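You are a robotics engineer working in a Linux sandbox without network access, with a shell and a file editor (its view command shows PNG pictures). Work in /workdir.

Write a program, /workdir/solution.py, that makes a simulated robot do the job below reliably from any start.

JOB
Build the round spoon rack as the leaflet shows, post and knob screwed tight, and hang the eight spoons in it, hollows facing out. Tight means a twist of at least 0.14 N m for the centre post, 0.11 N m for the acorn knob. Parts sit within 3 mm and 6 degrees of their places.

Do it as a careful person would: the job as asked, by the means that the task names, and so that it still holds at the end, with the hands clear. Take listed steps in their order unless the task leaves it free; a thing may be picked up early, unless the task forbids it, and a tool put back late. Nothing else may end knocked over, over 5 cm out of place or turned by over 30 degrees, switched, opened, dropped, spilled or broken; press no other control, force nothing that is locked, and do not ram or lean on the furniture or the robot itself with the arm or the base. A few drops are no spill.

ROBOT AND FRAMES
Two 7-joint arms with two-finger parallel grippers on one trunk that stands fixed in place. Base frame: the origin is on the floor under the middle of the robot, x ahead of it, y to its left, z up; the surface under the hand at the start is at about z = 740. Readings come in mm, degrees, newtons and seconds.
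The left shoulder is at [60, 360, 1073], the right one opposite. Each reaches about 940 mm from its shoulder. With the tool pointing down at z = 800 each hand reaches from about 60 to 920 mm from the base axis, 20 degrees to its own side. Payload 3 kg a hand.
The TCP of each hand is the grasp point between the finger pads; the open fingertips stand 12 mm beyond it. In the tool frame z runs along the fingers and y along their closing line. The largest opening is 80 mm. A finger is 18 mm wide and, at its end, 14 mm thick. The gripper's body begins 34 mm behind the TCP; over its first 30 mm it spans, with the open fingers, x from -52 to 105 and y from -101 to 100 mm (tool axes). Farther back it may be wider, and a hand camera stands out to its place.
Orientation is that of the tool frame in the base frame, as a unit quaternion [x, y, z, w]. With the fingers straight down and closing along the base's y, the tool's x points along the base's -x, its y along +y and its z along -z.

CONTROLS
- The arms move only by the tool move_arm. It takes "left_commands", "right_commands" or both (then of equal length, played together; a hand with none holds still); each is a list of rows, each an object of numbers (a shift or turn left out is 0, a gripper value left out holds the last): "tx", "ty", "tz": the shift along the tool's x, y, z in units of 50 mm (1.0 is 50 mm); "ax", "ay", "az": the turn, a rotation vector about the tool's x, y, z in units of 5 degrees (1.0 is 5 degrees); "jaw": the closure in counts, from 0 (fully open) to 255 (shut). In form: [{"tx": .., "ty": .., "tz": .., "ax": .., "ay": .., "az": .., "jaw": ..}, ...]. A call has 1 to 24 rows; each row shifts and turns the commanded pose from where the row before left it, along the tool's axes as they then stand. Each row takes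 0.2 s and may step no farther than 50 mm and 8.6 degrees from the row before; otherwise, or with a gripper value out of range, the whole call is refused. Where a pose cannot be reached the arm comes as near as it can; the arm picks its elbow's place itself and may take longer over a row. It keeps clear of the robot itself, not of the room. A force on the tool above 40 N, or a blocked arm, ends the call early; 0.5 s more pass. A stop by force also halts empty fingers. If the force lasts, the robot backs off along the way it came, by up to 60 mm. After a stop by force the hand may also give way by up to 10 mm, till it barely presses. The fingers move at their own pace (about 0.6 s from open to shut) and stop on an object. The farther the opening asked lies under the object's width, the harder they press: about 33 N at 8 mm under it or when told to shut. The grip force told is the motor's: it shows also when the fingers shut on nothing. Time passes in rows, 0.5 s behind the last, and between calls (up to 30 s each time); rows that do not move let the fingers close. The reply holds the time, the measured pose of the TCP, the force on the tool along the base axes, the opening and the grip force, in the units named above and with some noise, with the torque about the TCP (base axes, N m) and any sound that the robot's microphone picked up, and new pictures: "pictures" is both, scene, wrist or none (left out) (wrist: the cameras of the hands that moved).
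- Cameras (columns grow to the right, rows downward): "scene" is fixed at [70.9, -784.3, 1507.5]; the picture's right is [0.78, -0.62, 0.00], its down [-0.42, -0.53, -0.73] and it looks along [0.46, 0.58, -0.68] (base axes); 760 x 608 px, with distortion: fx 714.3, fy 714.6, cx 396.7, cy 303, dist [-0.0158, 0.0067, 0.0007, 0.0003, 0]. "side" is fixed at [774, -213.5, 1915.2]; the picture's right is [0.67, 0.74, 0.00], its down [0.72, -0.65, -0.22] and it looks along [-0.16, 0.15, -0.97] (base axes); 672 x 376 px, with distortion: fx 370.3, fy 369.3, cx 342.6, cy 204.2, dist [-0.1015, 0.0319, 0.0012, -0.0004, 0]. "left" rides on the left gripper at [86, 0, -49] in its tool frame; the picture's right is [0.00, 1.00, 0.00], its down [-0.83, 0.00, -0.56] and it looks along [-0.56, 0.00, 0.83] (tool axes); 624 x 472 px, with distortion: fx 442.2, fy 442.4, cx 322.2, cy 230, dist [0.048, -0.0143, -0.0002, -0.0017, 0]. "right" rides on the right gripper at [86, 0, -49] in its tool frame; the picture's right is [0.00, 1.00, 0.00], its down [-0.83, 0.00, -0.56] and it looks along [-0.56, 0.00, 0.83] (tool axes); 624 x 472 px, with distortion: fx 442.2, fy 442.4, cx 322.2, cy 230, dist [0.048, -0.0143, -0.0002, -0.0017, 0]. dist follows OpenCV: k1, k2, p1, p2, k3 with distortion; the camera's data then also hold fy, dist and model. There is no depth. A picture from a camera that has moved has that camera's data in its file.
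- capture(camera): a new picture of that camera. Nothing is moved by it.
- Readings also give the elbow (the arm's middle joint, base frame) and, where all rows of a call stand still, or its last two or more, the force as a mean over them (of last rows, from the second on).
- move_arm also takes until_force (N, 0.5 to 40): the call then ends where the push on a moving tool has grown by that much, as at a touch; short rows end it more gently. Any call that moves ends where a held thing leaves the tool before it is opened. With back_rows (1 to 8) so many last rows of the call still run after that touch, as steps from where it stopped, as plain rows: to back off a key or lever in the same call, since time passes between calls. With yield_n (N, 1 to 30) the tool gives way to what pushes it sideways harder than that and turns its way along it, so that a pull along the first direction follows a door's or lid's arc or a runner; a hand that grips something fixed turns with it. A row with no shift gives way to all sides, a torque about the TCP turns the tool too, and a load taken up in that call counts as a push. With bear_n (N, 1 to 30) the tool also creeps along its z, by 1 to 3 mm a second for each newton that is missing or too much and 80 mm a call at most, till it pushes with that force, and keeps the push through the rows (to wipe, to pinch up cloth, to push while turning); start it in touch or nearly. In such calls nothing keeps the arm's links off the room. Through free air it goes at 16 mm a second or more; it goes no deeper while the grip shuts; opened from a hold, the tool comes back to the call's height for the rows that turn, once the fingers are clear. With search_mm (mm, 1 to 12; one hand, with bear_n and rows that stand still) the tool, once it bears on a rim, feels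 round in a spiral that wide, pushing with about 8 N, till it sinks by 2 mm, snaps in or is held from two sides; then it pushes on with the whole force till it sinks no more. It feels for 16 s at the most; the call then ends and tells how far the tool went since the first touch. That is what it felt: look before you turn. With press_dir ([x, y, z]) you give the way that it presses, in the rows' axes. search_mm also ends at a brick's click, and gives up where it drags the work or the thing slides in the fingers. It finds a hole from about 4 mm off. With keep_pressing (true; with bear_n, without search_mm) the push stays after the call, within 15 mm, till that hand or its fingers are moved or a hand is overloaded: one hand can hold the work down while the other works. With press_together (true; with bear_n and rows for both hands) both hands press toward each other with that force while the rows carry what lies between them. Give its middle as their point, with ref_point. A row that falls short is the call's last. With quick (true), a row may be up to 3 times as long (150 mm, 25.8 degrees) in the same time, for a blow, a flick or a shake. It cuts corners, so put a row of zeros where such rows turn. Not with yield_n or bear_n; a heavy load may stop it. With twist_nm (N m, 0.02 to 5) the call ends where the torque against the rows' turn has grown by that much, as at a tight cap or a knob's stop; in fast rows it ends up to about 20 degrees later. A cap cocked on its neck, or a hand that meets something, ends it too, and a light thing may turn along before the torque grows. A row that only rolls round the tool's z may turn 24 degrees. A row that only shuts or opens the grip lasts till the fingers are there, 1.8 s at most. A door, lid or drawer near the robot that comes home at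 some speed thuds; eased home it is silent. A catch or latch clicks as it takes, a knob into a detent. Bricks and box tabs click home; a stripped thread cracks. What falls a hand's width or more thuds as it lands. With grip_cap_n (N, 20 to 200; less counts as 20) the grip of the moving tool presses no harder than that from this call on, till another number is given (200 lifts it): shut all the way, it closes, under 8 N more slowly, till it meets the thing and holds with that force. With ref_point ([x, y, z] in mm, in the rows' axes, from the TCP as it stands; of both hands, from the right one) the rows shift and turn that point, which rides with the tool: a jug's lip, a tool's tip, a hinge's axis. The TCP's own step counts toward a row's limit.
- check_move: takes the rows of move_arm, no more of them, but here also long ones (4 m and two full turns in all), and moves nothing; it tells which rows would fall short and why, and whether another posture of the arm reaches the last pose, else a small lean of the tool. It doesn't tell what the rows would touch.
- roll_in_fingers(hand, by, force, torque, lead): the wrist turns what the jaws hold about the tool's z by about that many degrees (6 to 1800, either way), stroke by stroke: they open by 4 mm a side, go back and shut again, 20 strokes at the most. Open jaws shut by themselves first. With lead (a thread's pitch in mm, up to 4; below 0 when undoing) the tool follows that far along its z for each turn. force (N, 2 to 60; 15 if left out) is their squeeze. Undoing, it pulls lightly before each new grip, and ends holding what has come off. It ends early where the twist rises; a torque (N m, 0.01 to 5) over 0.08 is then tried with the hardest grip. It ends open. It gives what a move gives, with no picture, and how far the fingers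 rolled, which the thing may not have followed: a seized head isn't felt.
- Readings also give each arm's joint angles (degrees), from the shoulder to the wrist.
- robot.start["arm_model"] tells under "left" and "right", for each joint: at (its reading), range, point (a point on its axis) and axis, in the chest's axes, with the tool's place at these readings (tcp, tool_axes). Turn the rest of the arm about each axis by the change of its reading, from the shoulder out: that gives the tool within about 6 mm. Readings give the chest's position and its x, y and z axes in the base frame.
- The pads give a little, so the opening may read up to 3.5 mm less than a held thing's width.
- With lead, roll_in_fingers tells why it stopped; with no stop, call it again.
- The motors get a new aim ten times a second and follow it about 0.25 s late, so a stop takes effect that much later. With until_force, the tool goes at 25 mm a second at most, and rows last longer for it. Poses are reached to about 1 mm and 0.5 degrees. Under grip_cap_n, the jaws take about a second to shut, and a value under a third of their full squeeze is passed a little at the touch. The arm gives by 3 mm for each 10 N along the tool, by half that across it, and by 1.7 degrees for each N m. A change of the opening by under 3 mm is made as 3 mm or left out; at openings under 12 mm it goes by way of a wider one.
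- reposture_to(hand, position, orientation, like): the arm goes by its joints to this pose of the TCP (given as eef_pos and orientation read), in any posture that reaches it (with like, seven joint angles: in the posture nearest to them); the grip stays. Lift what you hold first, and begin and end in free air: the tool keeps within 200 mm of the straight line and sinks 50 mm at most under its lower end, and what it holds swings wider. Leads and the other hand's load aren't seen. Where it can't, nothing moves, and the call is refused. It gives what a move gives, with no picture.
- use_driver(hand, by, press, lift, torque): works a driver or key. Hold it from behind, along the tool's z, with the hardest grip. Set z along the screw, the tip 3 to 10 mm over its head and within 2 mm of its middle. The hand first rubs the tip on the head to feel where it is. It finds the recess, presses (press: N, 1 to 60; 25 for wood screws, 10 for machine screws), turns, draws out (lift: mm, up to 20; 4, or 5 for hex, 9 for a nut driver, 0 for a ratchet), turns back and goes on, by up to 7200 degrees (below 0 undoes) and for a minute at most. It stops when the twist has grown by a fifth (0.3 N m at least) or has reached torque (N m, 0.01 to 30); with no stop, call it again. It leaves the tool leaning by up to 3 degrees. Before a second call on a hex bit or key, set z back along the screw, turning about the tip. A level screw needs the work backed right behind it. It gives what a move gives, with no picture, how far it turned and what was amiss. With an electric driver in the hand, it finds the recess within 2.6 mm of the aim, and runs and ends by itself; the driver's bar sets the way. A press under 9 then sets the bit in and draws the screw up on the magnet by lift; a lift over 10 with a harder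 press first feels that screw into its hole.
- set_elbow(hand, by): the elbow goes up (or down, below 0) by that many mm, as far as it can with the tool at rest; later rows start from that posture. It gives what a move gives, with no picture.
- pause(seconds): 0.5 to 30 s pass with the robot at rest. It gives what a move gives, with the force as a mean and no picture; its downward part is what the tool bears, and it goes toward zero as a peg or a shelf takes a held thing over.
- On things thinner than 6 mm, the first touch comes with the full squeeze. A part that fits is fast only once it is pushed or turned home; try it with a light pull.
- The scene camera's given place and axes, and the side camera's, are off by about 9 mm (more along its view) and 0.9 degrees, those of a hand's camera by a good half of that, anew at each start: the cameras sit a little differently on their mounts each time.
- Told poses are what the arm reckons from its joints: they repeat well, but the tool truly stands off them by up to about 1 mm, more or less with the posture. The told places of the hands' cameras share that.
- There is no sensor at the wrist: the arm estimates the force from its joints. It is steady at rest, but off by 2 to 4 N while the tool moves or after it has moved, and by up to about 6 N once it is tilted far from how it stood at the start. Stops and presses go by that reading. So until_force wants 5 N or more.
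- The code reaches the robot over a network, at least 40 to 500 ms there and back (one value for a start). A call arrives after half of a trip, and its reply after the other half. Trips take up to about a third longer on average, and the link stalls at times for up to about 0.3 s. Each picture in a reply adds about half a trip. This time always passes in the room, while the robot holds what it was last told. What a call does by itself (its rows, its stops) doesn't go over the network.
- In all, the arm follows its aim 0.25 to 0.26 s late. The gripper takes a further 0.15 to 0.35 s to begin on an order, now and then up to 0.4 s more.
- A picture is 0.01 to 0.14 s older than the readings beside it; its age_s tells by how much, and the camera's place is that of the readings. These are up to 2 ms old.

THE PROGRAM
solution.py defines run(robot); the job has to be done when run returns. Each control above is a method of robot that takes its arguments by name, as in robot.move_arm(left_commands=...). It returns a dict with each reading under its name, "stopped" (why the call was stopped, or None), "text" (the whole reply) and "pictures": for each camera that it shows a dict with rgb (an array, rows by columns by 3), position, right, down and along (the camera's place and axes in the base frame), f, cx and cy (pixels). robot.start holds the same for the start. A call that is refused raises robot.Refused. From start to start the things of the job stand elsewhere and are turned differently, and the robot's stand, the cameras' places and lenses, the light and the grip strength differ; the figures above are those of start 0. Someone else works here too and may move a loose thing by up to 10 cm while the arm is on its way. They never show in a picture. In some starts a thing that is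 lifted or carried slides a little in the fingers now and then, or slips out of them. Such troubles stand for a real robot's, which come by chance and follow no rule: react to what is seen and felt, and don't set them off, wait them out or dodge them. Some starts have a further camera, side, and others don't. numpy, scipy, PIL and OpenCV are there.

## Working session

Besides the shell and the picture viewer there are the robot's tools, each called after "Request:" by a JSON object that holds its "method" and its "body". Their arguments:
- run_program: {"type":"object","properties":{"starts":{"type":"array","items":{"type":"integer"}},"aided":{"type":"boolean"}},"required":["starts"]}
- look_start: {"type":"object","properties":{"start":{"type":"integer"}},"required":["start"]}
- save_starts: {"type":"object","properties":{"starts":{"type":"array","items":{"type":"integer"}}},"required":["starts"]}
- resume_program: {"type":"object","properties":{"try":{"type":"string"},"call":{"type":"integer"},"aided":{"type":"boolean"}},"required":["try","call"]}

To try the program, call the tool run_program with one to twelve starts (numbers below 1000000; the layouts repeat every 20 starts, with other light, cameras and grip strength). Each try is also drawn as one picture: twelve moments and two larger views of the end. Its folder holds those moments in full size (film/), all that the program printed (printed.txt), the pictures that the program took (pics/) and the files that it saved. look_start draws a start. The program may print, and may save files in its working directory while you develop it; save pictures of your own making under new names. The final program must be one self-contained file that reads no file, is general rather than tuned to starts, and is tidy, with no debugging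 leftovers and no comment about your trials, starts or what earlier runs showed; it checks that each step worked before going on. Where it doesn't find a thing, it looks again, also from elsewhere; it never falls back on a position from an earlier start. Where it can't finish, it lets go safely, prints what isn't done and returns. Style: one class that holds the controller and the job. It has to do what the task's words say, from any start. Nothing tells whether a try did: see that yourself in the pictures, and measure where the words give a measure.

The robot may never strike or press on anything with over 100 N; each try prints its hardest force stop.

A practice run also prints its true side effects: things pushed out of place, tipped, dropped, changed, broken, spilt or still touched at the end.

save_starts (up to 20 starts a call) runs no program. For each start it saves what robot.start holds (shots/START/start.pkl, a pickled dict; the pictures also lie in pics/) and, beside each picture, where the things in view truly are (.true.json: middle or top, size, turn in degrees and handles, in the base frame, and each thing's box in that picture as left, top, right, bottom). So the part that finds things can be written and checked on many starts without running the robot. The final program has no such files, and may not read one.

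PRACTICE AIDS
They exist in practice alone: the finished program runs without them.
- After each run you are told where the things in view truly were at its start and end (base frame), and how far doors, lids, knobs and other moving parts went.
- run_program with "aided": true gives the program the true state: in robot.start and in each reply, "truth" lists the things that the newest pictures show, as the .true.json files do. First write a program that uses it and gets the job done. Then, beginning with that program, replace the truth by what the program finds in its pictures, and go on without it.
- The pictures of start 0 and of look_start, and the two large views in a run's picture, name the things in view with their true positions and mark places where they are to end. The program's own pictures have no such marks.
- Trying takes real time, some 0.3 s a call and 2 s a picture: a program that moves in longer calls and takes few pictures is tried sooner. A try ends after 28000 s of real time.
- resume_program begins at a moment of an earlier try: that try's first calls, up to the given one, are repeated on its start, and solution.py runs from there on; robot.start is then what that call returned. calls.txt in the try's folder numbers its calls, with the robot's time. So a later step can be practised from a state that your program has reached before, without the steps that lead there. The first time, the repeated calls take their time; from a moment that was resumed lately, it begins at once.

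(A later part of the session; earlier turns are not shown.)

```bash
cd /workdir && cat src/50_hands.py
```

```text
    # ------------------------------------------------------------ taking, passing and setting down

    def close_on(self, hand, shape, pose, along, width, spare=1.5):
        """Shuts the jaws on a part, which they centre between them, and checks that they hold it."""
        found = self.jaws(hand, 0)
        if not width - 7 < found < width + spare:
            self.jaws(hand, max(found, width) + 14)
            raise Trouble(f"the {hand} hand missed the {shape.name}")
        inside = relative(self.pose(hand), pose)
        pivot = placed(along * Z, inside)
        inside = inside[0] - pivot[1] * Y, inside[1]
        self.held[hand] = Record(shape=shape, pose=inside, taken=inside, pivot=pivot * [1, 0, 1], width=found, rest=pose)

    def let_go(self, hand, lift, spare=14):
        self.held[hand], width = None, self.held[hand].width
        self.jaws(hand, width + spare)
        self.shift(hand, lift * Z, step=15)

    def grips(self, shape, pose, leans=(0, -12, 10, -24), skews=(0,)):
        """The ways (cost, tool axes) to take a part from the table; more lean leaves no room to pass it on."""
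        if not is_upright(pose):
            return [(abs(lean) / 6 + abs(roll) / 5 + abs(wrapped(skew, 180)) / 8, turn(toward(heading), roll) @ facing(heading, lean))
                    for skew in skews for heading in [bearing(pose) + skew] for lean in leans for roll in (0, 12, -12)]
        leans = (0, 10, -10, 20, -20, 28) if shape is SPINDLE else (0,)
        return [(abs(heading) / 90 + abs(lean) / 3, facing(heading, lean))
                for heading in wrapped(bearing(pose) + np.arange(22.5, 360, 45)) for lean in leans]

    def grasp(self, hand, shape, pose, grips, askew=False):
        """Takes a loose part from the table and lifts it. A part that is taken askew turns as the jaws shut."""
        along, width = shape.upper if is_upright(pose) else shape.lower
        hover = shape.height - along + 55 if is_upright(pose) else 85
        along = shape.middle[2] if askew else along

        def grip_point(pose):
            point = placed(along * Z, pose)
            return point if is_upright(pose) else np.r_[point[:2], max(point[2] + 2.5, TABLE + 13.5)]

        self.jaws(hand, width + (11 if width < 20 else 18) + 18 * askew)
        swings = range(0, 91, 15) if shape.name in THREADS and is_upright(pose) else (0,)
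        options = [(cost, [(grip_point(pose) + height * Z, axes) for height in (hover, hover / 2)] +
                    [(grip_point(pose), turn(Z, swing) @ axes) for swing in swings]) for cost, axes in grips]
        axes = grips[self.reach(hand, options)][1]
        match = match_nearby(shape, pose, self.look(hand))
        if not convincing(shape, match):
            self.shift(hand, 60 * Z)
            self.search(shape, hand, placed(shape.middle, pose))
            raise Trouble(f"the {shape.name} is not where it was")
        self.loose[shape.name] = [match.pose if other is pose else other for other in self.loose[shape.name]]
        axes = turn(Z, wrapped(bearing(match.pose) - bearing(pose), 45)) @ axes
        pose, point = match.pose, grip_point(match.pose)
        self.move(hand, point + (hover - 30) * Z, axes, step=20)
        self.move(hand, self.home_in(hand, np.zeros(3), point, axes, (14, 6)), step=5, rest=1, until_force=10)
        if askew:
            skew = wrapped(heading_of(axes[:, 1]) + 90 - heading_of(pose[1][:, 2]), 180)
            pose = nudged(pose, np.r_[0 * Z, skew * Z], (point, np.eye(3)))
        self.close_on(hand, shape, pose, along, width, 14 if askew else 1.5)
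        if swings[-1]:
            centred, self.held[hand] = chained(self.pose(hand), self.held[hand].pose), None
            self.jaws(hand, width + 18)
            self.roll(hand, -swings[-1])
            self.close_on(hand, shape, centred, along, width)
        self.loose[shape.name] = [other for other in self.loose[shape.name] if other is not match.pose]
        self.shift(hand, 30 * Z, step=10)
        self.shift(hand, (75 if shape is SPINDLE else 35) * Z, step=25)

    def tool_for(self, hand, target, heading):
        """The tool pose, as near the heading as the part allows, that holds it upright at the target."""
        held = self.held[hand]
        wanted = heading_of((target[1].T @ facing(heading) @ held.pose[1])[:, 0])
        axes = target[1] @ turn(Z, held.shape.step * np.round(wanted / held.shape.step)) @ held.pose[1].T
        return target[0] - axes @ held.pose[0], axes

    def free_spots(self, radius, near):
        """Well spread places (cost, spot) on the bare table with that much room, and with room for the hand."""
        places, room = self.ground
        places = places[::3, ::3][room[::3, ::3] > radius]
        cramp = np.zeros(len(places))
        for solid in self.solids():
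            cramp = np.maximum(cramp, (125 - distance_to(solid, places + 80 * Z)) * (solid.centre[2] > TABLE + 30))
            cramp[distance_to(solid, places + (solid.centre[2] - TABLE) * Z) < radius] = np.inf
        axis = (self.rack or self.loose["foot"][0])[0]
        cost = length((places - near)[:, :2]) / 150 + cramp / 12 + np.maximum(0, HAND_ROOM + 35 - length((places - axis)[:, :2])) / 12
        spots = []
        while np.isfinite(cost).any() and len(spots) < 12:
            spots.append((cost.min(), places[cost.argmin()]))
            cost[length(places - spots[-1][1]) < 45] = np.inf
        return spots

    def put_down(self, hand, near, rests):
        """Lays the held part on a free spot in one of the ways (cost, height, axes) and notes it there."""
        held = self.held[hand]
        shape = held.shape
        options, poses = [], []
        for remoteness, spot in self.free_spots(max(shape.radius + 15, 30 + shape.height / 3), near):
            for cost, height, axes in rests:
                poses.append((np.r_[(spot - axes @ (shape.height / 2 * Z))[:2], height], axes))
                tool = axes @ held.pose[1].T
                down = poses[-1][0] - tool @ held.pose[0]
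                options.append((cost + remoteness, [(down + 70 * Z, tool), (down, tool)]))
        if not options:
            raise Trouble("the table has no free spot")
        number = self.reach(hand, options)
        down = options[number][1][1][0]
        self.move(hand, down + 22 * Z, step=20)
        if self.lower(hand, down, 6) > 8:
            raise Trouble(f"the {shape.name} met something on the table")
        self.loose[shape.name].insert(0, poses[number])
        self.let_go(hand, shape.height + 10 if is_upright(poses[number]) else 60, spare=20)

    def set_down(self, hand):
        """Sets the held part on the table: as it lay, or upright, or at a slant if it is too slim to stand."""
        held, level = self.held[hand], (0 * Z, np.eye(3))
        place, axes = held.rest
        near = place if held.shape.mark is NAIL else np.array([self.table_edge() + 110, -100, TABLE])
        headings = range(-135, 181, 45)
        if not is_upright(held.rest):
            self.put_down(hand, np.array([480, 60, TABLE]), [
                (abs(heading + 30) / 60, min(place[2], TABLE + max(11, held.width / 2 + 2)), turn(Z, heading - heading_of(axes[:, 2])) @ axes)
                for heading in range(-120, 61, 30)])
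        elif held.shape.shade == "pale":
            slant = np.degrees(np.arccos(50 / held.shape.upper[0]))
            self.put_down(hand, near, [(0, TABLE + 2, facing(heading, slant) @ held.pose[1]) for heading in headings])
            self.stale = True
        else:
            self.put_down(hand, near, [(abs(heading) / 90, TABLE, self.tool_for(hand, level, heading)[1] @ held.pose[1])
                                       for heading in headings])

    def empty_hands(self, but=None):
        for hand in HANDS:
            if self.held[hand] and self.held[hand].shape is not but:
                self.set_down(hand)

    def bring_near(self, shape, poses):
        """Moves one of these lying parts to where the left hand can take it the right way round."""
        ways = [(False, (0, 180)), (True, np.add.outer((0, 180), (0, 22, -22, 42, -42)).ravel())]
        for (askew, skews), pose, hand in product(ways[:1 if shape is SPOON else 2], poses, HANDS):
            try:
                self.park(OTHER[hand])
                self.grasp(hand, shape, pose, self.grips(shape, pose, (0, 15, -15, 30, -30), skews), askew)
            except OutOfReach:
                continue
            return self.set_down(hand)
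        raise OutOfReach(f"no hand can get at the {shape.name}")

    def present(self):
        """Holds the left hand's part upright, well over the table, for the right one; gives the fingers' heading."""
        held = self.held[LEFT]
        edge, options, takes = self.table_edge(), [], []
        for inward, y, z, heading in product((70, 140, 210, 280), (0, 100, 200, 300), (915, 960), (-130, -105, -80)):
            axes = turn(Z, heading_of((facing(heading, -90) @ held.pose[1])[:, 0])) @ held.pose[1].T
            place = np.array([edge + inward, y, z])
            options.append(((z - 915) / 30 + max(0, 210 - inward) / 25, [(place, axes), (place - 90 * axes[:, 2], axes)]))
            takes.append((heading, chained((place, axes), held.pose)))
        best = self.rate(LEFT, options, but=(RIGHT,), tries=5)[:24]
        if best:
            both = self.rate(RIGHT, [(cost, self.takes(held.shape, *takes[number])[0][1]) for cost, number, _ in best],
                             but=(LEFT,))
            for _, rank, _ in both[:4]:
                _, number, posture = best[rank]
                if self.travel(LEFT, posture, options[number][1][0]):
                    return takes[number][0]
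        raise OutOfReach(f"the hands find no place to pass the {held.shape.name}")

    def table_edge(self):
        places, room = self.ground
        return places[..., 0][room > 30].min() - 30

    def takes(self, shape, heading, pose):
        """The right hand's ways (cost, poses) to take a part from above that the left one points toward the heading."""
        along = max(shape.upper[0], shape.lower[0] + 27)
        point, up = placed(along * Z, pose), pose[1][:, 2]
        backs = [(0, pose[1][:, 0])] if shape is SPOON else [
            (abs(swing) / 20, unit(np.cross(np.cross(up, toward(heading + swing)), up))) for swing in (0, 25, -25, 50, -50)]
        return [(cost, [(point + (shape.height - along + 50) * up, axes), (point, axes)])
                for cost, back in backs for axes in [np.array([back, np.cross(back, up), -up]).T]]

    def hand_over(self):
        """Passes a part that the left hand took lying to the right hand, upright."""
        shape = self.held[LEFT].shape
        self.park(RIGHT)
        self.jaws(RIGHT, shape.upper[1] + 20)
        heading = self.present()
        if shape is SPOON:
            self.see_load(LEFT, self.look(LEFT))
        held = self.held[LEFT]
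        pose = chained(self.pose(LEFT), held.pose)
        options = self.takes(shape, heading, pose)
        point, axes = options[self.reach(RIGHT, options)][1][1]
        self.move(RIGHT, point - (shape.height - shape.upper[0] + 20) * axes[:, 2], step=20)
        try:
            self.home_in(RIGHT, np.zeros(3), point, axes, (10, 0))
            self.close_on(RIGHT, shape, pose, (point - pose[0]) @ pose[1][:, 2], shape.upper[1])
        except Trouble:
            self.shift(RIGHT, 80 * Z, step=15)
            self.park(RIGHT)
            self.set_down(LEFT)
            self.stale = True
            raise
        self.held[LEFT] = None
        self.jaws(LEFT, held.width + 22)
        self.shift(LEFT, -90 * self.aim[LEFT][1][:, 2], step=25)
        self.park(LEFT)

    def loose_parts(self, shape):
        """The poses of the loose parts of a kind, in the order in which they are best taken."""
        if self.stale or not self.loose[shape.name]:
            self.search(shape, RIGHT, anywhere=True)
        return sorted(self.loose[shape.name], key=lambda pose: -pose[0][0] if is_upright(pose) else pose[0][1] - 2000)

    def pick(self, shape):
        """Takes a part of a kind, an upright one with the right hand; tells whether one was in reach."""
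        for pose in self.loose_parts(shape):
            hand = RIGHT if is_upright(pose) else LEFT
            self.park(OTHER[hand])
            with suppress(OutOfReach):
                self.grasp(hand, shape, pose, self.grips(shape, pose))
                return True
        return False

    def fetch(self, shape):
        """Gets a part upright into the right hand, however it rests."""
        self.empty_hands(but=shape)
        if not any(self.held.values()) and not self.pick(shape):
            self.bring_near(shape, [pose for pose in self.loose[shape.name] if not is_upright(pose)])
            if not self.pick(shape):
                raise OutOfReach(f"no hand can get at the {shape.name}")
        if self.held[LEFT]:
            self.hand_over()

    def upend(self, shape):
        """Sees to it that the post or the knob stands on the table."""
        in_hand = any(held and held.shape is shape for held in self.held.values())
        if in_hand or not is_upright(self.loose_parts(shape)[0]):
            self.fetch(shape)
            self.set_down(RIGHT)
```

```bash
cd /workdir && cat src/60_job.py
```

```text
    # ------------------------------------------------------------ fitting parts

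    def come_over(self, ways, gates):
        """Carries the held part to a gate (an offset) of the best of the ways (cost, target, heading) in.

        Gives the number of that way.
        """
        options = []
        for cost, target, heading in ways:
            place, axes = self.tool_for(RIGHT, target, heading)
            options += [(cost + rank / 2, [(place + target[1] @ gate, axes), (place + gate[2] / 2 * Z, axes), (place, axes)])
                        for rank, gate in enumerate(gates)]
        return self.reach(RIGHT, options) // len(gates)

    def insert(self, target, heading, depth, force, offset):
        """Sets the held part into its place, which it enters depth mm higher; gives the way that is left."""
        point, (_, axes) = self.held[RIGHT].pose[0], self.tool_for(RIGHT, target, heading)
        aim = self.home_in(RIGHT, point, target[0] + axes @ offset + depth * Z, axes, (11, 7, 3)) - depth * Z
        gap = self.lower(RIGHT, aim, 8)
        if force > 8 and gap < depth - 2.5:
            gap = self.lower(RIGHT, aim, force)
        return gap

    def fit_in(self, seat, heading, depth, force):
        """Tries the held part at its seat on the rack, measuring both anew each time, till it enters.

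        Gives the way that is left.
        """
        for offset in TRIALS:
            place, axes = self.tool_for(RIGHT, chained(self.rack, seat), heading)
            self.move(RIGHT, place + (depth + 18) * Z, axes, step=15, rest=1)
            self.see_load(RIGHT, self.check_rack())
            gap = self.insert(chained(self.rack, seat), heading, depth, force, offset)
            if gap < depth - 4:
                return gap
            self.shift(RIGHT, 10 * Z, step=10)
        raise Trouble(f"the {self.held[RIGHT].shape.name} does not go into its place")

    def hemmed_in(self):
        """The spoons that lie so near the foot that the wheel would keep the hands from them."""
        return [pose for pose in self.loose["spoon"] for foot in self.loose["foot"]
                if length((placed(SPOON.lower[0] * Z, pose) - foot[0])[:2]) < HAND_ROOM]

    def make_room(self):
        """Gets post, knob and spoons out from under the place of the wheel."""
        self.upend(KNOB)
        self.upend(POST)
        self.empty_hands()
        for _ in range(3):
            if self.stale or not self.loose["foot"]:
                self.search(FOOT, RIGHT, anywhere=True)
            if self.hemmed_in():
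                self.bring_near(SPOON, self.hemmed_in())

    def mount_wheel(self):
        """Sets the large wheel on the stud of the foot."""
        self.make_room()
        self.park(LEFT)
        self.search(FOOT, RIGHT)
        seat = self.loose["foot"][0][0] + WHEEL_HEIGHT * Z
        headings = range(-60, 61, 20)
        heading = headings[self.reach(RIGHT, [
            (abs(heading) / 30, [(seat + height * Z, facing(heading)) for height in (90, 26)]) for heading in headings])]
        match = fit(FOOT, self.loose["foot"][0], [self.look(RIGHT)], [4, 4, 0.3, 0.7, 0.7, 0], (seat, np.eye(3)))
        if not convincing(FOOT, match):
            raise Trouble("the foot is not where it was")
        target = np.r_[placed(WHEEL_HEIGHT * Z, match.pose)[:2], seat[2]], np.eye(3)
        self.fetch(WHEEL)
        self.come_over([(0, target, heading)], [(STUD_LENGTH + 35) * Z])
        for offset in TRIALS[1:]:
            self.see_load(RIGHT, self.look(RIGHT))
            gap = self.insert(target, heading, STUD_LENGTH, 8, offset)
            if abs(gap) < 3:
                self.rack = target[0], turn(Z, heading_of(chained(self.pose(RIGHT), self.held[RIGHT].pose)[1][:, 0]))
                self.built = [(shape, SEATS[shape.name][0]) for shape in (FOOT, WHEEL)]
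                self.loose["foot"] = []
                self.let_go(RIGHT, 70, spare=20)
                return
            self.shift(RIGHT, (STUD_LENGTH + 20 - gap) * Z, step=10)
            if gap < 0:
                break
        raise Trouble("the wheel does not go onto the stud")

    def mount_spindle(self):
        """Presses a spindle into the next free hole of the wheel."""
        self.fetch(SPINDLE)
        seat = self.open_seats(SPINDLE)[0]
        inward = heading_of(-self.rack[1] @ seat[0])
        ways = [(abs(skew) / 20, chained(self.rack, seat), inward + skew) for skew in range(-180, 180, 15)]
        gap = self.fit_in(seat, ways[self.come_over(ways, [85 * Z])][2], TENON, 20)
        if gap < -9:
            raise Trouble("the spindle did not meet the wheel")
        self.built.append((SPINDLE, seat))
        self.let_go(RIGHT, 50, spare=11)

    def spindle_leans(self):
        """How far the top of each mounted spindle stands off its place, in the rack's frame."""
        view, leans = self.find_rack(), []
        for seat in self.mounted(SPINDLE):
            pose = chained(self.rack, seat)
            pivot = placed(TENON / 2 * Z, pose), np.eye(3)
            match = max((fit(SPINDLE, nudged(pose, np.r_[0, 0, 0, tilt], pivot), [view], [0.1, 0.1, 0.5, 3, 3, 0], pivot)
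                         for tilt in np.r_[[0 * Z], ring(3.5, 6)]), key=lambda match: match.outline)
            log("spindle", match.outline, (match.pose[1] - pose[1])[:, 2] * 71)
            if not convincing(SPINDLE, match):
                self.built = [part for part in self.built if part[1] is not seat]
                self.stale = True
                raise Trouble("a spindle is missing from the wheel")
            leans.append((seat, (SPINDLE.height - TENON / 2) * match.pose[1][:, 2] @ self.rack[1] * [1, 1, 0]))
        return leans

    def straighten(self, seat, lean):
        """Draws a spindle upright by shutting the jaws on it over its hole, and presses it home."""
        along, width = SPINDLE.upper
        across = heading_of(self.rack[1] @ lean)
        headings = [(abs(skew) / 10, facing(across + side + skew)) for side in (-90, 90) for skew in (0, 15, -15, 30, -30)]
        self.jaws(RIGHT, width + 13)
        grip = seat[0] + (along + 2) * Z
        axes = headings[self.reach(RIGHT, [(cost, [(placed(grip + height * Z, self.rack), axes) for height in (60, 0)])
                                           for cost, axes in headings])][1]
        self.check_rack()
        aim = self.home_in(RIGHT, np.zeros(3), placed(grip, self.rack), axes, (22, 12, 4, 0))
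        self.close_on(RIGHT, SPINDLE, chained(self.rack, seat), along, width)
        self.lower(RIGHT, aim, 16)
        self.let_go(RIGHT, 50, spare=11)

    def mount_crown(self):
        """Sets the spindles upright and presses the crown onto their tenons."""
        self.empty_hands()
        for _ in range(4):
            leaning = [(seat, lean) for seat, lean in self.spindle_leans() if length(lean) > 1.1]
            if not leaning:
                break
            for seat, lean in leaning:
                self.straighten(seat, lean)
        self.fetch(CROWN)
        seat = SEATS["crown"][0]
        ways = [(abs(heading) / 30, chained(self.rack, seat), heading) for heading in range(-60, 61, 15)]
        gap = self.fit_in(seat, ways[self.come_over(ways, [65 * Z])][2], POST.height - 42, 22)
        if abs(gap) > 2.2:
            self.shift(RIGHT, (65 - gap) * Z, step=10)
            raise Trouble("the crown does not go down over the spindles")
        self.built.append((CROWN, seat))
        self.let_go(RIGHT, 50, spare=20)

    # ------------------------------------------------------------ screwing

    def wind_back(self, poses, rise):
        """Takes the right hand over the one of the poses from which it can best turn clockwise; gives its number."""
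        return self.reach(RIGHT, [
            (0, [(place + rise * Z, axes)] + [(place, turn(Z, -swing) @ axes) for swing in np.linspace(0, FIRST_STROKE, 7)])
            for place, axes in poses])

    def start_thread(self, shape):
        """Sets the post or the knob on its stud and turns it till the thread draws it down."""
        self.upend(shape)
        self.fetch(shape)
        seat, (pitch, _), headings = SEATS[shape.name][0], THREADS[shape.name], range(-180, 180, 15)
        heading = headings[self.wind_back([self.tool_for(RIGHT, chained(self.rack, seat), h) for h in headings], 45)]
        for offset in TRIALS[1:6]:
            self.check_rack()
            target = chained(self.rack, seat)
            point, (_, axes) = self.held[RIGHT].pose[0], self.tool_for(RIGHT, target, heading)
            aim = self.home_in(RIGHT, point, target[0] + THREAD * Z + axes @ offset, axes, (14, 9, 5))
            self.lower(RIGHT, aim - 3 * Z, 6)
            self.shift(RIGHT, -3 * Z, rest=2)
            top = self.pose(RIGHT)[0][2]
            self.roll(RIGHT, FIRST_STROKE, 12, pitch)
            drawn = top - self.pose(RIGHT)[0][2]
            log("top", top - aim[2], drawn)
            self.shift(RIGHT, 3 * Z)
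            if drawn > 0.5 * pitch * FIRST_STROKE / 360 and abs(top - aim[2]) < 5:
                self.built.append((shape, seat))
                self.driven[shape.name] = FIRST_STROKE
                self.let_go(RIGHT, 45)
                return
            self.roll(RIGHT, -FIRST_STROKE - 10, 12, pitch)
            self.shift(RIGHT, 35 * Z, step=10)
        raise Trouble(f"the thread of the {shape.name} does not catch")

    def grip_screw(self, shape, afresh=False):
        """Shuts the right hand on the mounted post or knob."""
        (along, width), (pitch, run) = shape.upper, THREADS[shape.name]
        grip = SEATS[shape.name][0][0] + (along + pitch / 360 * max(0, run - self.driven[shape.name])) * Z
        if afresh:
            self.park(LEFT)
            self.jaws(RIGHT, width + 14)
            self.wind_back([(placed(grip, self.rack), facing(heading)) for heading in range(-180, 180, 15)], 50)
            self.check_rack()
        self.move(RIGHT, placed(grip, self.rack), step=15, rest=1)
        if not width - 5 < self.jaws(RIGHT, 0) < width + 1.5:
            self.jaws(RIGHT, width + 14)
            raise Trouble(f"the right hand missed the {shape.name}")

    def twist(self):
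        """Turns the right hand a little way clockwise and tells whether the rack turned with it."""
        before = self.spun
        self.roll(RIGHT, TWIST, 4)
        self.see_rack(self.look(RIGHT), np.linspace(0, TWIST, 4))
        log("twist", self.spun - before, self.spun)
        return self.spun - before > TWIST / 2

    def press(self, force):
        """Presses down on what the right hand holds, or takes the push off it."""
        self.move(RIGHT, np.r_[self.aim[RIGHT][0][:2], self.pose(RIGHT)[0][2] - force / STIFFNESS], rest=1)

    def tighten(self, shape):
        """Runs the post or the knob down and twists it hard, with a push that keeps the foot from slipping.

        The thread is at its stop when the rack, not pushed, turns with the hand.
        """
        name, width, (pitch, run) = shape.name, shape.upper[1], THREADS[shape.name]
        self.grip_screw(shape, afresh=True)
        while (stroke := min(240, run - self.driven[name])) > 1:
            self.press(5)
            self.roll(RIGHT, stroke, 16, pitch)
            self.driven[name] += stroke
            self.press(0)
            self.jaws(RIGHT, width + 12)
            self.roll(RIGHT, -stroke, 23.5)
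            self.see_rack(self.look(RIGHT), (0, 5, 10, 15))
            self.grip_screw(shape)
        at_stop = False
        for _ in range(4):
            self.press(11)
            for _ in range(3):
                self.twist()
            self.press(0)
            was_at_stop, at_stop = at_stop, self.twist()
            if was_at_stop and at_stop:
                self.tight.append(name)
                break
        self.jaws(RIGHT, width + 14)
        self.shift(RIGHT, 60 * Z, step=15)
        self.find_rack()
        if name not in self.tight:
            raise Trouble(f"the {name} is not tight yet")

    def turn_rack(self, degrees):
        """Turns the rack clockwise by its knob, taking most of its weight."""
        goal = self.spun + degrees
        self.grip_screw(KNOB, afresh=True)
        self.shift(RIGHT, 2 * Z)
        for _ in range(int(FIRST_STROKE / TWIST)):
            if self.spun > goal - TWIST / 2:
                break
            self.twist()
        self.shift(RIGHT, -2 * Z)
        self.jaws(RIGHT, KNOB.upper[1] + 14)
        self.shift(RIGHT, 60 * Z, step=15)

    # ------------------------------------------------------------ the spoons

    def near_slots(self, turns):
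        """For each clockwise turn of the rack, the free slots that the right hand could then serve."""
        headings = np.arange(-210, -14, 15)
        options = [(0, [(place + turn(Z, heading) @ gate, axes), (place, axes)]) for heading in headings
                   for place, axes in [(self.rack[0] + 82 * toward(heading) + 54 * Z, facing(heading + 180))] for gate in GATES]
        served = {headings[number // len(GATES)] for cost, number, _ in self.rate(RIGHT, options, but=(LEFT,)) if cost < 14}
        return [[seat for seat in self.open_seats(SPOON)
                 if sum(abs(wrapped(heading_of(self.rack[1] @ seat[0]) - angle - heading)) <= 15 for heading in served) > 1]
                for angle in turns]

    def hang_spoon(self):
        """Hangs a spoon in a free slot with its hollow outward, and looks whether it hangs there."""
        turns = np.arange(0, FIRST_STROKE, TWIST)
        slots = self.near_slots(turns)
        if not slots[0] and not any(self.held.values()):
            counts = np.array([len(seats) for seats in slots])
            return self.turn_rack(turns[np.convolve(counts, [1, 3, 1], "same").argmax()])
        self.fetch(SPOON)
        seats = slots[0] or self.open_seats(SPOON)
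        seat = seats[self.come_over([(0, chained(self.rack, seat), 0) for seat in seats], GATES)]
        gap = self.fit_in(seat, 0, HANDLE, 8)
        if abs(gap) > 6:
            self.shift(RIGHT, (HANDLE + 20 - gap) * Z, step=15)
            raise Trouble("the spoon does not go down into its slot")
        self.let_go(RIGHT, 55, spare=11)
        pose = chained(self.rack, seat)
        match = fit(SPOON, pose, [self.look(RIGHT)], [1, 1, 3, 3, 3, 3], (placed(HANDLE * Z, pose), pose[1]))
        log("hung", match.outline, relative(pose, match.pose))
        if match.outline < 0.35:
            self.stale = True
            raise Trouble("the spoon does not hang in its slot")
        self.built.append((SPOON, seat))

    # ------------------------------------------------------------ the job

    def steps_left(self):
        """The steps (name, action) of the leaflet that are not done yet, in their order."""
        steps = [
            (self.calibrated, "survey the table", self.survey),
            (self.mounted(WHEEL), "set the large wheel on the foot", self.mount_wheel),
            (self.mounted(POST), "start the centre post", lambda: self.start_thread(POST)),
            ("post" in self.tight, "tighten the centre post", lambda: self.tighten(POST)),
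            (not self.open_seats(SPINDLE), "set the spindles", self.mount_spindle),
            (self.mounted(CROWN), "press the crown on", self.mount_crown),
            (self.mounted(KNOB), "start the knob", lambda: self.start_thread(KNOB)),
            ("knob" in self.tight, "tighten the knob", lambda: self.tighten(KNOB)),
            (not self.open_seats(SPOON), "hang the spoons", self.hang_spoon),
            (abs(wrapped(self.spun)) < 20, "turn the rack back", lambda: self.turn_rack(-self.spun % 360))]
        return [(name, action) for done, name, action in steps if not done]

    def back_off(self):
        """Lets go of the rack and lifts each hand that is down among the things."""
        for hand in (RIGHT, LEFT):
            if not self.held[hand] and self.now[hand + "_grip_force"] > 5:
                self.jaws(hand, self.width(hand) + 12)
            if self.clearance(hand, self.posture(hand)[None], self.carried(hand), but=(RIGHT,))[0] < 20:
                self.shift(hand, 70 * Z, step=15)

    def attempt(self, action):
        """Does one step and tells whether it worked."""
        for step in (action, self.back_off):
            try:
                step()
                return step is action
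            except (Trouble, self.robot.Refused) as trouble:
                print(f"Trouble: {trouble}.")
        return False

    def do_job(self):
        """Works through the leaflet, trying a failed step anew, and ends with both hands empty and clear."""
        failures = 0
        for _ in range(80):
            if not self.steps_left() or failures == 6:
                break
            failures = 0 if self.attempt(self.steps_left()[0][1]) else failures + 1
        for hand in HANDS:
            if self.held[hand]:
                self.attempt(lambda: self.set_down(hand))
        for hand in HANDS:
            self.attempt(lambda: self.park(hand))
        left = [name for name, _ in self.steps_left()]
        print("Not done: " + "; ".join(left) + "." if left else "The rack is built and its eight spoons hang in it.")
```

```bash
cd /workdir && cat src/20_vision.py
```

```text
# ---------------------------------------------------------------- pictures

def ramp(value, low, high):
    return np.clip((value - low) / (high - low), 0, 1)


def table_colour(pictures):
    """The colour of the table top: the bluest large area of the pictures."""
    colours = np.concatenate([cv2.blur(p["rgb"], (5, 5))[::6, ::6].reshape(-1, 3) for p in pictures]) + 4.0
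    blueness = colours[:, 2] / colours[:, 0]
    return np.median(colours[blueness > np.percentile(blueness, 60)], 0)


def place_camera(picture, mount):
    """The camera of a picture; mount (shift and turn in its own axes) corrects the told place."""
    axes = Rotation.from_matrix(np.array([picture["right"], picture["down"], picture["along"]]).T).as_matrix()
    matrix = np.array([[picture["f"], 0, picture["cx"]], [0, picture["fy"], picture["cy"]], [0, 0, 1]])
    return Record(picture=picture, matrix=matrix, dist=np.array(picture["dist"], float),
                  position=picture["position"] + axes @ mount[:3], axes=axes @ turn(mount[3:], 1))


def read_view(picture, mount, table):
    """A camera with its picture's colours, taken against the table's, down to the fingertips."""
    view = place_camera(picture, mount)
    told = place_camera(picture, np.zeros(6))
    tool = told.axes @ np.array([Y, -X, Z]) @ turn(Y, PLUMB)
    rows = int(project(view, told.position + tool @ ([9, 0, 12] - LENS))[1]) - 6
    colour = ((cv2.GaussianBlur(picture["rgb"].astype(np.float32), (0, 0), 0.8) + 4) / table)[:rows]
    bare = colour[..., 0] < 1.17 * colour[..., 2]
    if bare.mean() > 0.15:
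        colour /= np.median(colour[bare][::7], 0)
    red, green, blue = np.log(colour).transpose(2, 0, 1)
    wood, hue = ramp(red - blue, 0.5, 0.7), red - 2 * green + blue
    view.colour = colour.astype(np.float32)
    view.shades = {name: shade.astype(np.float32) for name, shade in dict(
        wood=wood, red=wood * ramp(hue, 0.02, 0.1), pale=wood * ramp(hue, 0.15, 0.05) * ramp(red, -0.15, 0.15),
        table=ramp(red - blue, 0.3, 0.15), solid=ramp(red - blue, 0.15, 0.3)).items()}
    return view


def project(view, points):
    local = (points - view.position) @ view.axes
    x, y = np.moveaxis(local[..., :2] / np.maximum(local[..., 2:], 1), -1, 0)
    k1, k2, p1, p2, _ = view.dist
    r2 = np.minimum(x * x + y * y, 2)
    swell = 1 + k1 * r2 + k2 * r2 * r2
    bent = np.stack([x * swell + 2 * p1 * x * y + p2 * (r2 + 2 * x * x),
                     y * swell + 2 * p2 * x * y + p1 * (r2 + 2 * y * y)], -1)
    return bent * np.diag(view.matrix)[:2] + view.matrix[:2, 2]


def on_level(view, pixels, height):
    """Where the rays through pixels meet a level plane."""
    if not len(pixels):
        return np.zeros((0, 3))
    flat = cv2.undistortPoints(np.array(pixels, float).reshape(-1, 1, 2), view.matrix, view.dist)[:, 0]
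    rays = np.c_[flat, np.ones(len(flat))] @ view.axes.T
    return view.position + rays * ((height - view.position[2]) / rays[:, 2:])


def pixels_per_mm(view, points):
    return view.matrix[0, 0] / np.maximum((points - view.position) @ view.axes[:, 2], 30)


def in_sight(view, pixels, margin=3):
    return np.all((pixels >= margin) & (pixels < np.array(view.colour.shape[1::-1]) - margin), -1)


def sample(image, pixels):
    grid = np.float32(pixels).reshape(len(pixels), -1, 2)
    values = cv2.remap(image, grid, None, cv2.INTER_LINEAR, borderMode=cv2.BORDER_REPLICATE)
    return values.reshape(pixels.shape[:-1] + image.shape[2:])


def disc(radius):
    return cv2.getStructuringElement(cv2.MORPH_ELLIPSE, (2 * int(radius) + 1,) * 2)


# ---------------------------------------------------------------- finding parts

def level_maps(views, height, middle, reach, cell):
    """The shades as on a level plane, each cell from the view that sees it most steeply."""
    steps = [np.arange(-extent, extent + cell, cell) for extent in np.broadcast_to(reach, 2)]
    places = np.stack(np.broadcast_arrays(middle[0] + steps[0][:, None], middle[1] + steps[1], height), -1)
    slant = np.full(places.shape[:2], 1.5)
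    maps = {name: np.zeros(slant.shape, np.float32) for name in views[0].shades}
    for view in views:
        pixels = project(view, places)
        own = length((places - view.position)[..., :2]) / abs(view.position[2] - height)
        better = in_sight(view, pixels) & (own < slant)
        slant[better] = own[better]
        for name, shade in view.shades.items():
            maps[name][better] = sample(shade, pixels)[better]
    return places, maps


def candidates(shape, views, rests, middle, reach, taken=()):
    """Poses around the middle, outside the taken solids, in which the part's shape from above matches the views."""
    cell = 2.0 if shape.radius < 20 else 3.0
    level = placed(shape.middle, (rests[0][0] * Z, rests[0][1]))[2]
    size = int(max(length(((piece - shape.middle) @ rests[0][1].T)[:, :2]).max() for piece in shape.pieces) / cell) + 6
    places, maps = level_maps(views, level, middle, np.add(reach, size * cell), cell)
    own = maps[shape.shade]
    around = maps["table"] + 0.6 * np.maximum(1 - maps["table"] - own, 0)
    places, found = places[size:-size, size:-size], []
    best, chosen = np.zeros(places.shape[:2]), np.zeros(places.shape[:2], int)
    for number, (_, axes) in enumerate(rests):
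        inside = np.zeros((2 * size + 1,) * 2, np.uint8)
        for piece in shape.pieces:
            corners = np.int32(16 * (((piece - shape.middle) @ axes.T)[:, 1::-1] / cell + size))
            cv2.fillConvexPoly(inside, cv2.convexHull(corners), 1, shift=4)
        band = cv2.dilate(inside, disc(3)) - inside
        inside -= cv2.erode(inside, disc(8))
        score = sum(cv2.matchTemplate(shade, np.float32(mask / mask.sum()), cv2.TM_CCORR)
                    for shade, mask in ((own, inside), (around, band))) - 1
        chosen[score > best] = number
        best = np.maximum(best, score)
    for solid, above in product(taken, (0, 10)):
        best[distance_to(solid, places + above * Z) < (14 if shape is SPINDLE else 3)] = 0
    while best.max() > 0.25 and len(found) < shape.count + 6:
        peak = np.unravel_index(best.argmax(), best.shape)
        axes = rests[chosen[peak]][1]
        found.append((places[peak] - axes @ shape.middle, axes))
        best[length(places - places[peak]) < min(2 * shape.radius, 100) + 4] = 0
    return found


def spots(view, mark, scale):
    """Pixels of the spots that look like a mark at so many pixels a mm."""
    sign, radius = mark[0], mark[1] * scale
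    colour = cv2.GaussianBlur(view.colour, (0, 0), max(0.4, radius / 5))
    hue = sign * (colour @ np.float32([1, -2, 1])) / cv2.GaussianBlur(colour.mean(2), (0, 0), 2 * radius)
    lift = cv2.morphologyEx(hue, cv2.MORPH_TOPHAT, disc(1.7 * radius + 1))
    peak = cv2.dilate(lift, disc(2 * radius))
    mask = ndimage.binary_fill_holes((lift > 0.45 * peak) & (peak > 0.2))
    _, _, stats, centres = cv2.connectedComponentsWithStats(np.uint8(mask))
    wide, high, area = stats[:, 2:].T
    fitting = (area > 0.6 * radius ** 2) & (area < 9 * radius ** 2) & (area > 0.42 * wide * high)
    return centres[fitting & in_sight(view, centres, 1.3 * radius)]


def nail_pattern(shape, view, height, near, within):
    """The level pose of a wheel that most of the nails in a view agree on, or None."""
    level = shape.marks[shape.marks[:, 2] == shape.marks[0, 2]]
    top = np.r_[near[:2], height + level[0, 2]]
    seen = on_level(view, spots(view, shape.mark, pixels_per_mm(view, top)), top[2])[:, :2]
    best = 5, None
    for heading in np.arange(0, 45, 1.5):
        votes = (seen[:, None] - (level @ turn(Z, heading).T)[:, :2]).reshape(-1, 2)
        votes = votes[length(votes - near[:2]) < within]
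        if len(votes):
            backing = cKDTree(votes).query_ball_point(votes, 2.2, return_length=True)
            if backing.max() > best[0]:
                best = backing.max(), (np.r_[votes[backing.argmax()], height], turn(Z, heading))
    return best[1]


def mark_ties(shape, pose, view, gate):
    """Marks of the part, and the pixels of spots within the gate (mm) of where they should show."""
    points = placed(shape.marks, pose)
    pixels, scale = project(view, points), pixels_per_mm(view, points)
    shown = in_sight(view, pixels, 4) & ((view.position - points) @ pose[1][:, 2 if shape.mark is NAIL else 0] > 0)
    seen = spots(view, shape.mark, np.median(scale[shown])) if shown.any() else []
    if not len(seen):
        return np.zeros((0, 3)), np.zeros((0, 2))
    gaps = cdist(pixels, seen)
    tied = shown & (gaps.min(1) < gate * scale + 0.5) & (gaps.argmin(0)[gaps.argmin(1)] == np.arange(len(pixels)))
    return shape.marks[tied], seen[gaps.argmin(1)[tied]]


def outline(shape, pose, view):
    """Points of the part that lie on its outline in a view, with their pixels and outward normals."""
    found, walls = [], []
    for piece in shape.pieces:
        pixels = project(view, placed(piece, pose))
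        order = cv2.convexHull(np.float32(pixels), returnPoints=False)[:, 0]
        sides = np.roll(pixels[order], -1, 0) - pixels[order]
        normals = sides[:, ::-1] * [1, -1] / (length(sides)[:, None] + 1e-9)
        walls.append((normals, (normals * pixels[order]).sum(1)))
        ends = np.r_[0, np.cumsum(length(sides))]
        side, share = np.divmod(np.interp(np.arange(1, min(ends[-1], 6000), 3), ends, np.arange(len(ends))), 1)
        side, share = side.astype(int), share[:, None]
        found.append(np.c_[piece[order[side]] * (1 - share) + piece[np.roll(order, -1)[side]] * share, normals[side]])
    points, normals = np.hsplit(np.concatenate(found), [3])
    pixels = project(view, placed(points, pose))
    keep = in_sight(view, pixels, 5)
    for wall, offset in walls:
        keep &= ((pixels + normals) @ wall.T > offset).any(1)
    return points[keep], pixels[keep], normals[keep]


def edge_ties(shape, pose, view, gate):
    """Outline points with their normals and the pixel of the part's edge within the gate (mm) of each."""
    points, pixels, normals = outline(shape, pose, view)
    if not len(points):
        return points, normals, pixels, np.zeros(0)
    reach = max(2.5, gate * np.median(pixels_per_mm(view, placed(points, pose))))
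    steps = np.arange(-reach - 2, reach + 2.1, 0.5)
    across = pixels[:, None] + normals[:, None] * steps[:, None]
    colour, shade = sample(view.colour, across), sample(view.shades[shape.shade], across)
    if shape.shade == "wood":
        shade = (shade + sample(view.shades["solid"], across)) / 2
    change = (colour[:, 5:-3] - colour[:, 3:-5]) / colour.mean((1, 2), keepdims=True)
    change = length(change - 0.7 * change.mean(2, keepdims=True))
    likely = change * (0.2 + shade[:, :-8]) * (1.2 - shade[:, 8:]) / (1 + (steps[4:-4] / reach) ** 2)
    best = steps[4:-4][likely.argmax(1)]
    weight = (change * (np.abs(steps[4:-4] - best[:, None]) < 1.6)) ** 2 + 1e-12
    offset = (weight * steps[4:-4]).sum(1) / weight.sum(1)
    return points, normals, pixels + normals * offset[:, None], ramp(likely.max(1), 0.01, 0.05)


def adjust(misses, change, scale, trust=1.0):
    """Robust least squares for unknowns that are each expected within about 1 of zero."""
    for _ in range(4):
        miss = misses(change)
        gain = (np.array([misses(change + step) for step in 1e-3 * np.eye(len(change))]) - miss) * 1e3
        weighed = gain * trust / (1 + (miss / scale) ** 2)
        change = change - np.linalg.solve(weighed @ gain.T + 0.2 * np.eye(len(change)), weighed @ miss + 0.2 * change)
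    return change


def nudged(pose, change, frame):
    """The pose after a shift along the frame's axes and a turn about them."""
    swing = turn(frame[1] @ change[3:], 1)
    return frame[0] + frame[1] @ change[:3] + swing @ (pose[0] - frame[0]), swing @ pose[1]


def fit(shape, pose, views, play, frame=None, gate=4.0):
    """Moves a pose till the part's marks and outline lie on those in the views.

    play tells how far it may be off, as shifts and turns in the frame. Gives the pose, the number
    of marks that were met and the share of the outline that was.
    """
    def misses(change):
        at = nudged(pose, change * play, frame)
        return np.concatenate(
            [(project(view, placed(points, at)) - pixels).ravel() for view, points, pixels in marks] +
            [((project(view, placed(points, at)) - pixels) * normals).sum(1)
             for view, points, normals, pixels, _ in lines])

    frame, change = frame or (placed(shape.middle, pose), np.eye(3)), np.zeros(6)
    for width in (gate, gate / 2, min(gate / 2, 1.5), 1.0):
        now = nudged(pose, change * play, frame)
        marks = [(view, *mark_ties(shape, now, view, width)) for view in views]
        lines = [(view, *edge_ties(shape, now, view, width)) for view in views if shape.mark is not NAIL]
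        count = 2 * sum(len(tie[1]) for tie in marks)
        sure = np.concatenate([line[4] for line in lines] + [[]])
        scale = np.mean([pixels_per_mm(view, placed(shape.middle, now)) for view in views])
        trust = np.r_[np.ones(count), sure * 25 * len(views) / (len(sure) + 50)]
        change = adjust(misses, change, 0.5 + 0.25 * width * scale, trust)
    miss = np.abs(misses(change))
    return Record(pose=nudged(pose, change * play, frame), marks=(length(miss[:count].reshape(-1, 2)) < 2).sum(),
                  outline=(sure * (miss[count:] < 0.8 + 0.3 * scale)).sum() / (len(sure) + 5))


def convincing(shape, match, nails=6):
    return match.marks >= nails if shape.mark is NAIL else match.outline > 0.47


def hole_darkness(shape, pose, view):
    """How much less red a wheel is at the places of its holes than between them."""
    spokes = ring(50, 16, 22.5)[:, None] + ring(1.5, 6) + shape.marks[0, 2] * Z
    red = sample(view.colour[..., 0], project(view, placed(spokes, pose))).mean(1)
    return 1 - np.median(red[::2]) / np.median(red[1::2])


def match_spoon(pose, view, slack):
    """Fits a spoon in each of the ways in which it may rest, or else freely, as one that lies across things."""
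    def judged(guess, play, rank):
        match = fit(SPOON, guess, [view], play, gate=5)
        match.worth = match.outline + (match.marks - 2 * (close and guess[1][2, 0] > 0)) / 10 - rank / 25
        return match

    point, matches = placed(100 * Z, pose), []
    close = pixels_per_mm(view, point) > 1.5
    for rank, (height, axes) in enumerate(SPOON_RESTS):
        axes = turn(Z, bearing(pose)) @ axes
        level = height + 100 * axes[2, 2]
        place = np.r_[point[:2], level] if close else on_level(view, project(view, point), level)[0]
        matches.append(judged((place - 100 * axes[:, 2], axes), [6, 6, slack, slack / 4, slack / 4, 5], rank * (1 if close else 3)))
    best = max(matches, key=lambda match: match.worth)
    if best.outline < (0.8 if close else 0.55):
        matches += [judged(guess, [6, 6, 8, 5, 5, 5], 4) for guess in (best.pose, pose)]
    return max(matches, key=lambda match: match.worth)


def match_on_table(shape, pose, view, slack=0.0):
    """Fits a part that rests on the table near a pose; slack is how far the camera may be off."""
    if shape is SPOON:
        return match_spoon(pose, view, slack)
    if shape.mark is NAIL:
        pose = nail_pattern(shape, view, pose[0][2], pose[0], 25) or pose
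        matches = [fit(shape, (pose[0], pose[1] @ turn(Z, half)), [view], [3, 3, slack, 0, 0, 3]) for half in (0, 22.5)]
        return max(matches, key=lambda match: match.marks + 3 * hole_darkness(shape, match.pose, view))
    return fit(shape, pose, [view], [6, 6, slack, 0, 0, 10 * (shape is BLOCK or not is_upright(pose))], gate=6)


def match_nearby(shape, pose, view):
    """The best fit of a part that may lie some mm off the pose."""
    def worth(match):
        return match.outline + (match.marks - len(shape.marks)) / 10

    matches = []
    for shift in np.r_[[0 * Z], ring(8, 6)]:
        matches.append(match_on_table(shape, (pose[0] + shift, pose[1]), view))
        if shape.mark is NAIL or worth(matches[-1]) > 0.75:
            break
    return max(matches, key=worth)


def best_view(views, point):
    return min(views, key=lambda view: length(project(view, point) - np.divide(view.colour.shape[1::-1], 2)))


def recognise(shape, poses, views, slack=0.0):
    """Of guessed poses on the table, those that the views bear out, made exact, best first."""
    matches = [match_on_table(shape, pose, best_view(views, placed(shape.middle, pose)), slack) for pose in poses]
    found = []
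    for match in sorted(matches, key=lambda match: -match.marks - match.outline):
        gaps = [length(placed(shape.middle, match.pose) - placed(shape.middle, other)) for other in found]
        if convincing(shape, match) and min(gaps, default=np.inf) > 1.6 * shape.radius:
            found.append(match.pose)
    return found


def alike(shape, pose, other):
    """A wheel's pose turned by whole steps till it is most like the other."""
    steps = np.round(heading_of((pose[1].T @ other[1])[:, 0]) / 45) if shape.mark is NAIL else 0
    return pose[0], pose[1] @ turn(Z, 45 * steps)


def calibrate(shape, poses, sightings, play):
    """The camera's mount from pictures of marks. A sighting is a view and the poses as they seem in it."""
    ties = [(view.picture, number, *mark_ties(shape, pose, view, 1.5))
            for view, seeming in sightings for number, pose in enumerate(seeming) if pose]
    plays = np.array([[5, 5, 12, 1, 1, 1]] + [play] * len(poses))

    def misses(change):
        mount, *nudges = change.reshape(-1, 6) * plays
        moved = [nudged(pose, nudge, (placed(shape.middle, pose), np.eye(3))) for pose, nudge in zip(poses, nudges)]
        return np.concatenate([(project(place_camera(picture, mount), placed(points, moved[number])) - pixels).ravel()
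                               for picture, number, points, pixels in ties] + [[0]])

    change = np.zeros(plays.size)
    for scale in (30, 4, 1):
        change = adjust(misses, change, scale)
    miss = np.abs(misses(change))
    return Record(mount=change[:6] * plays[0], met=(miss < 1.5).sum() // 2, share=(miss < 1.5).mean())
```

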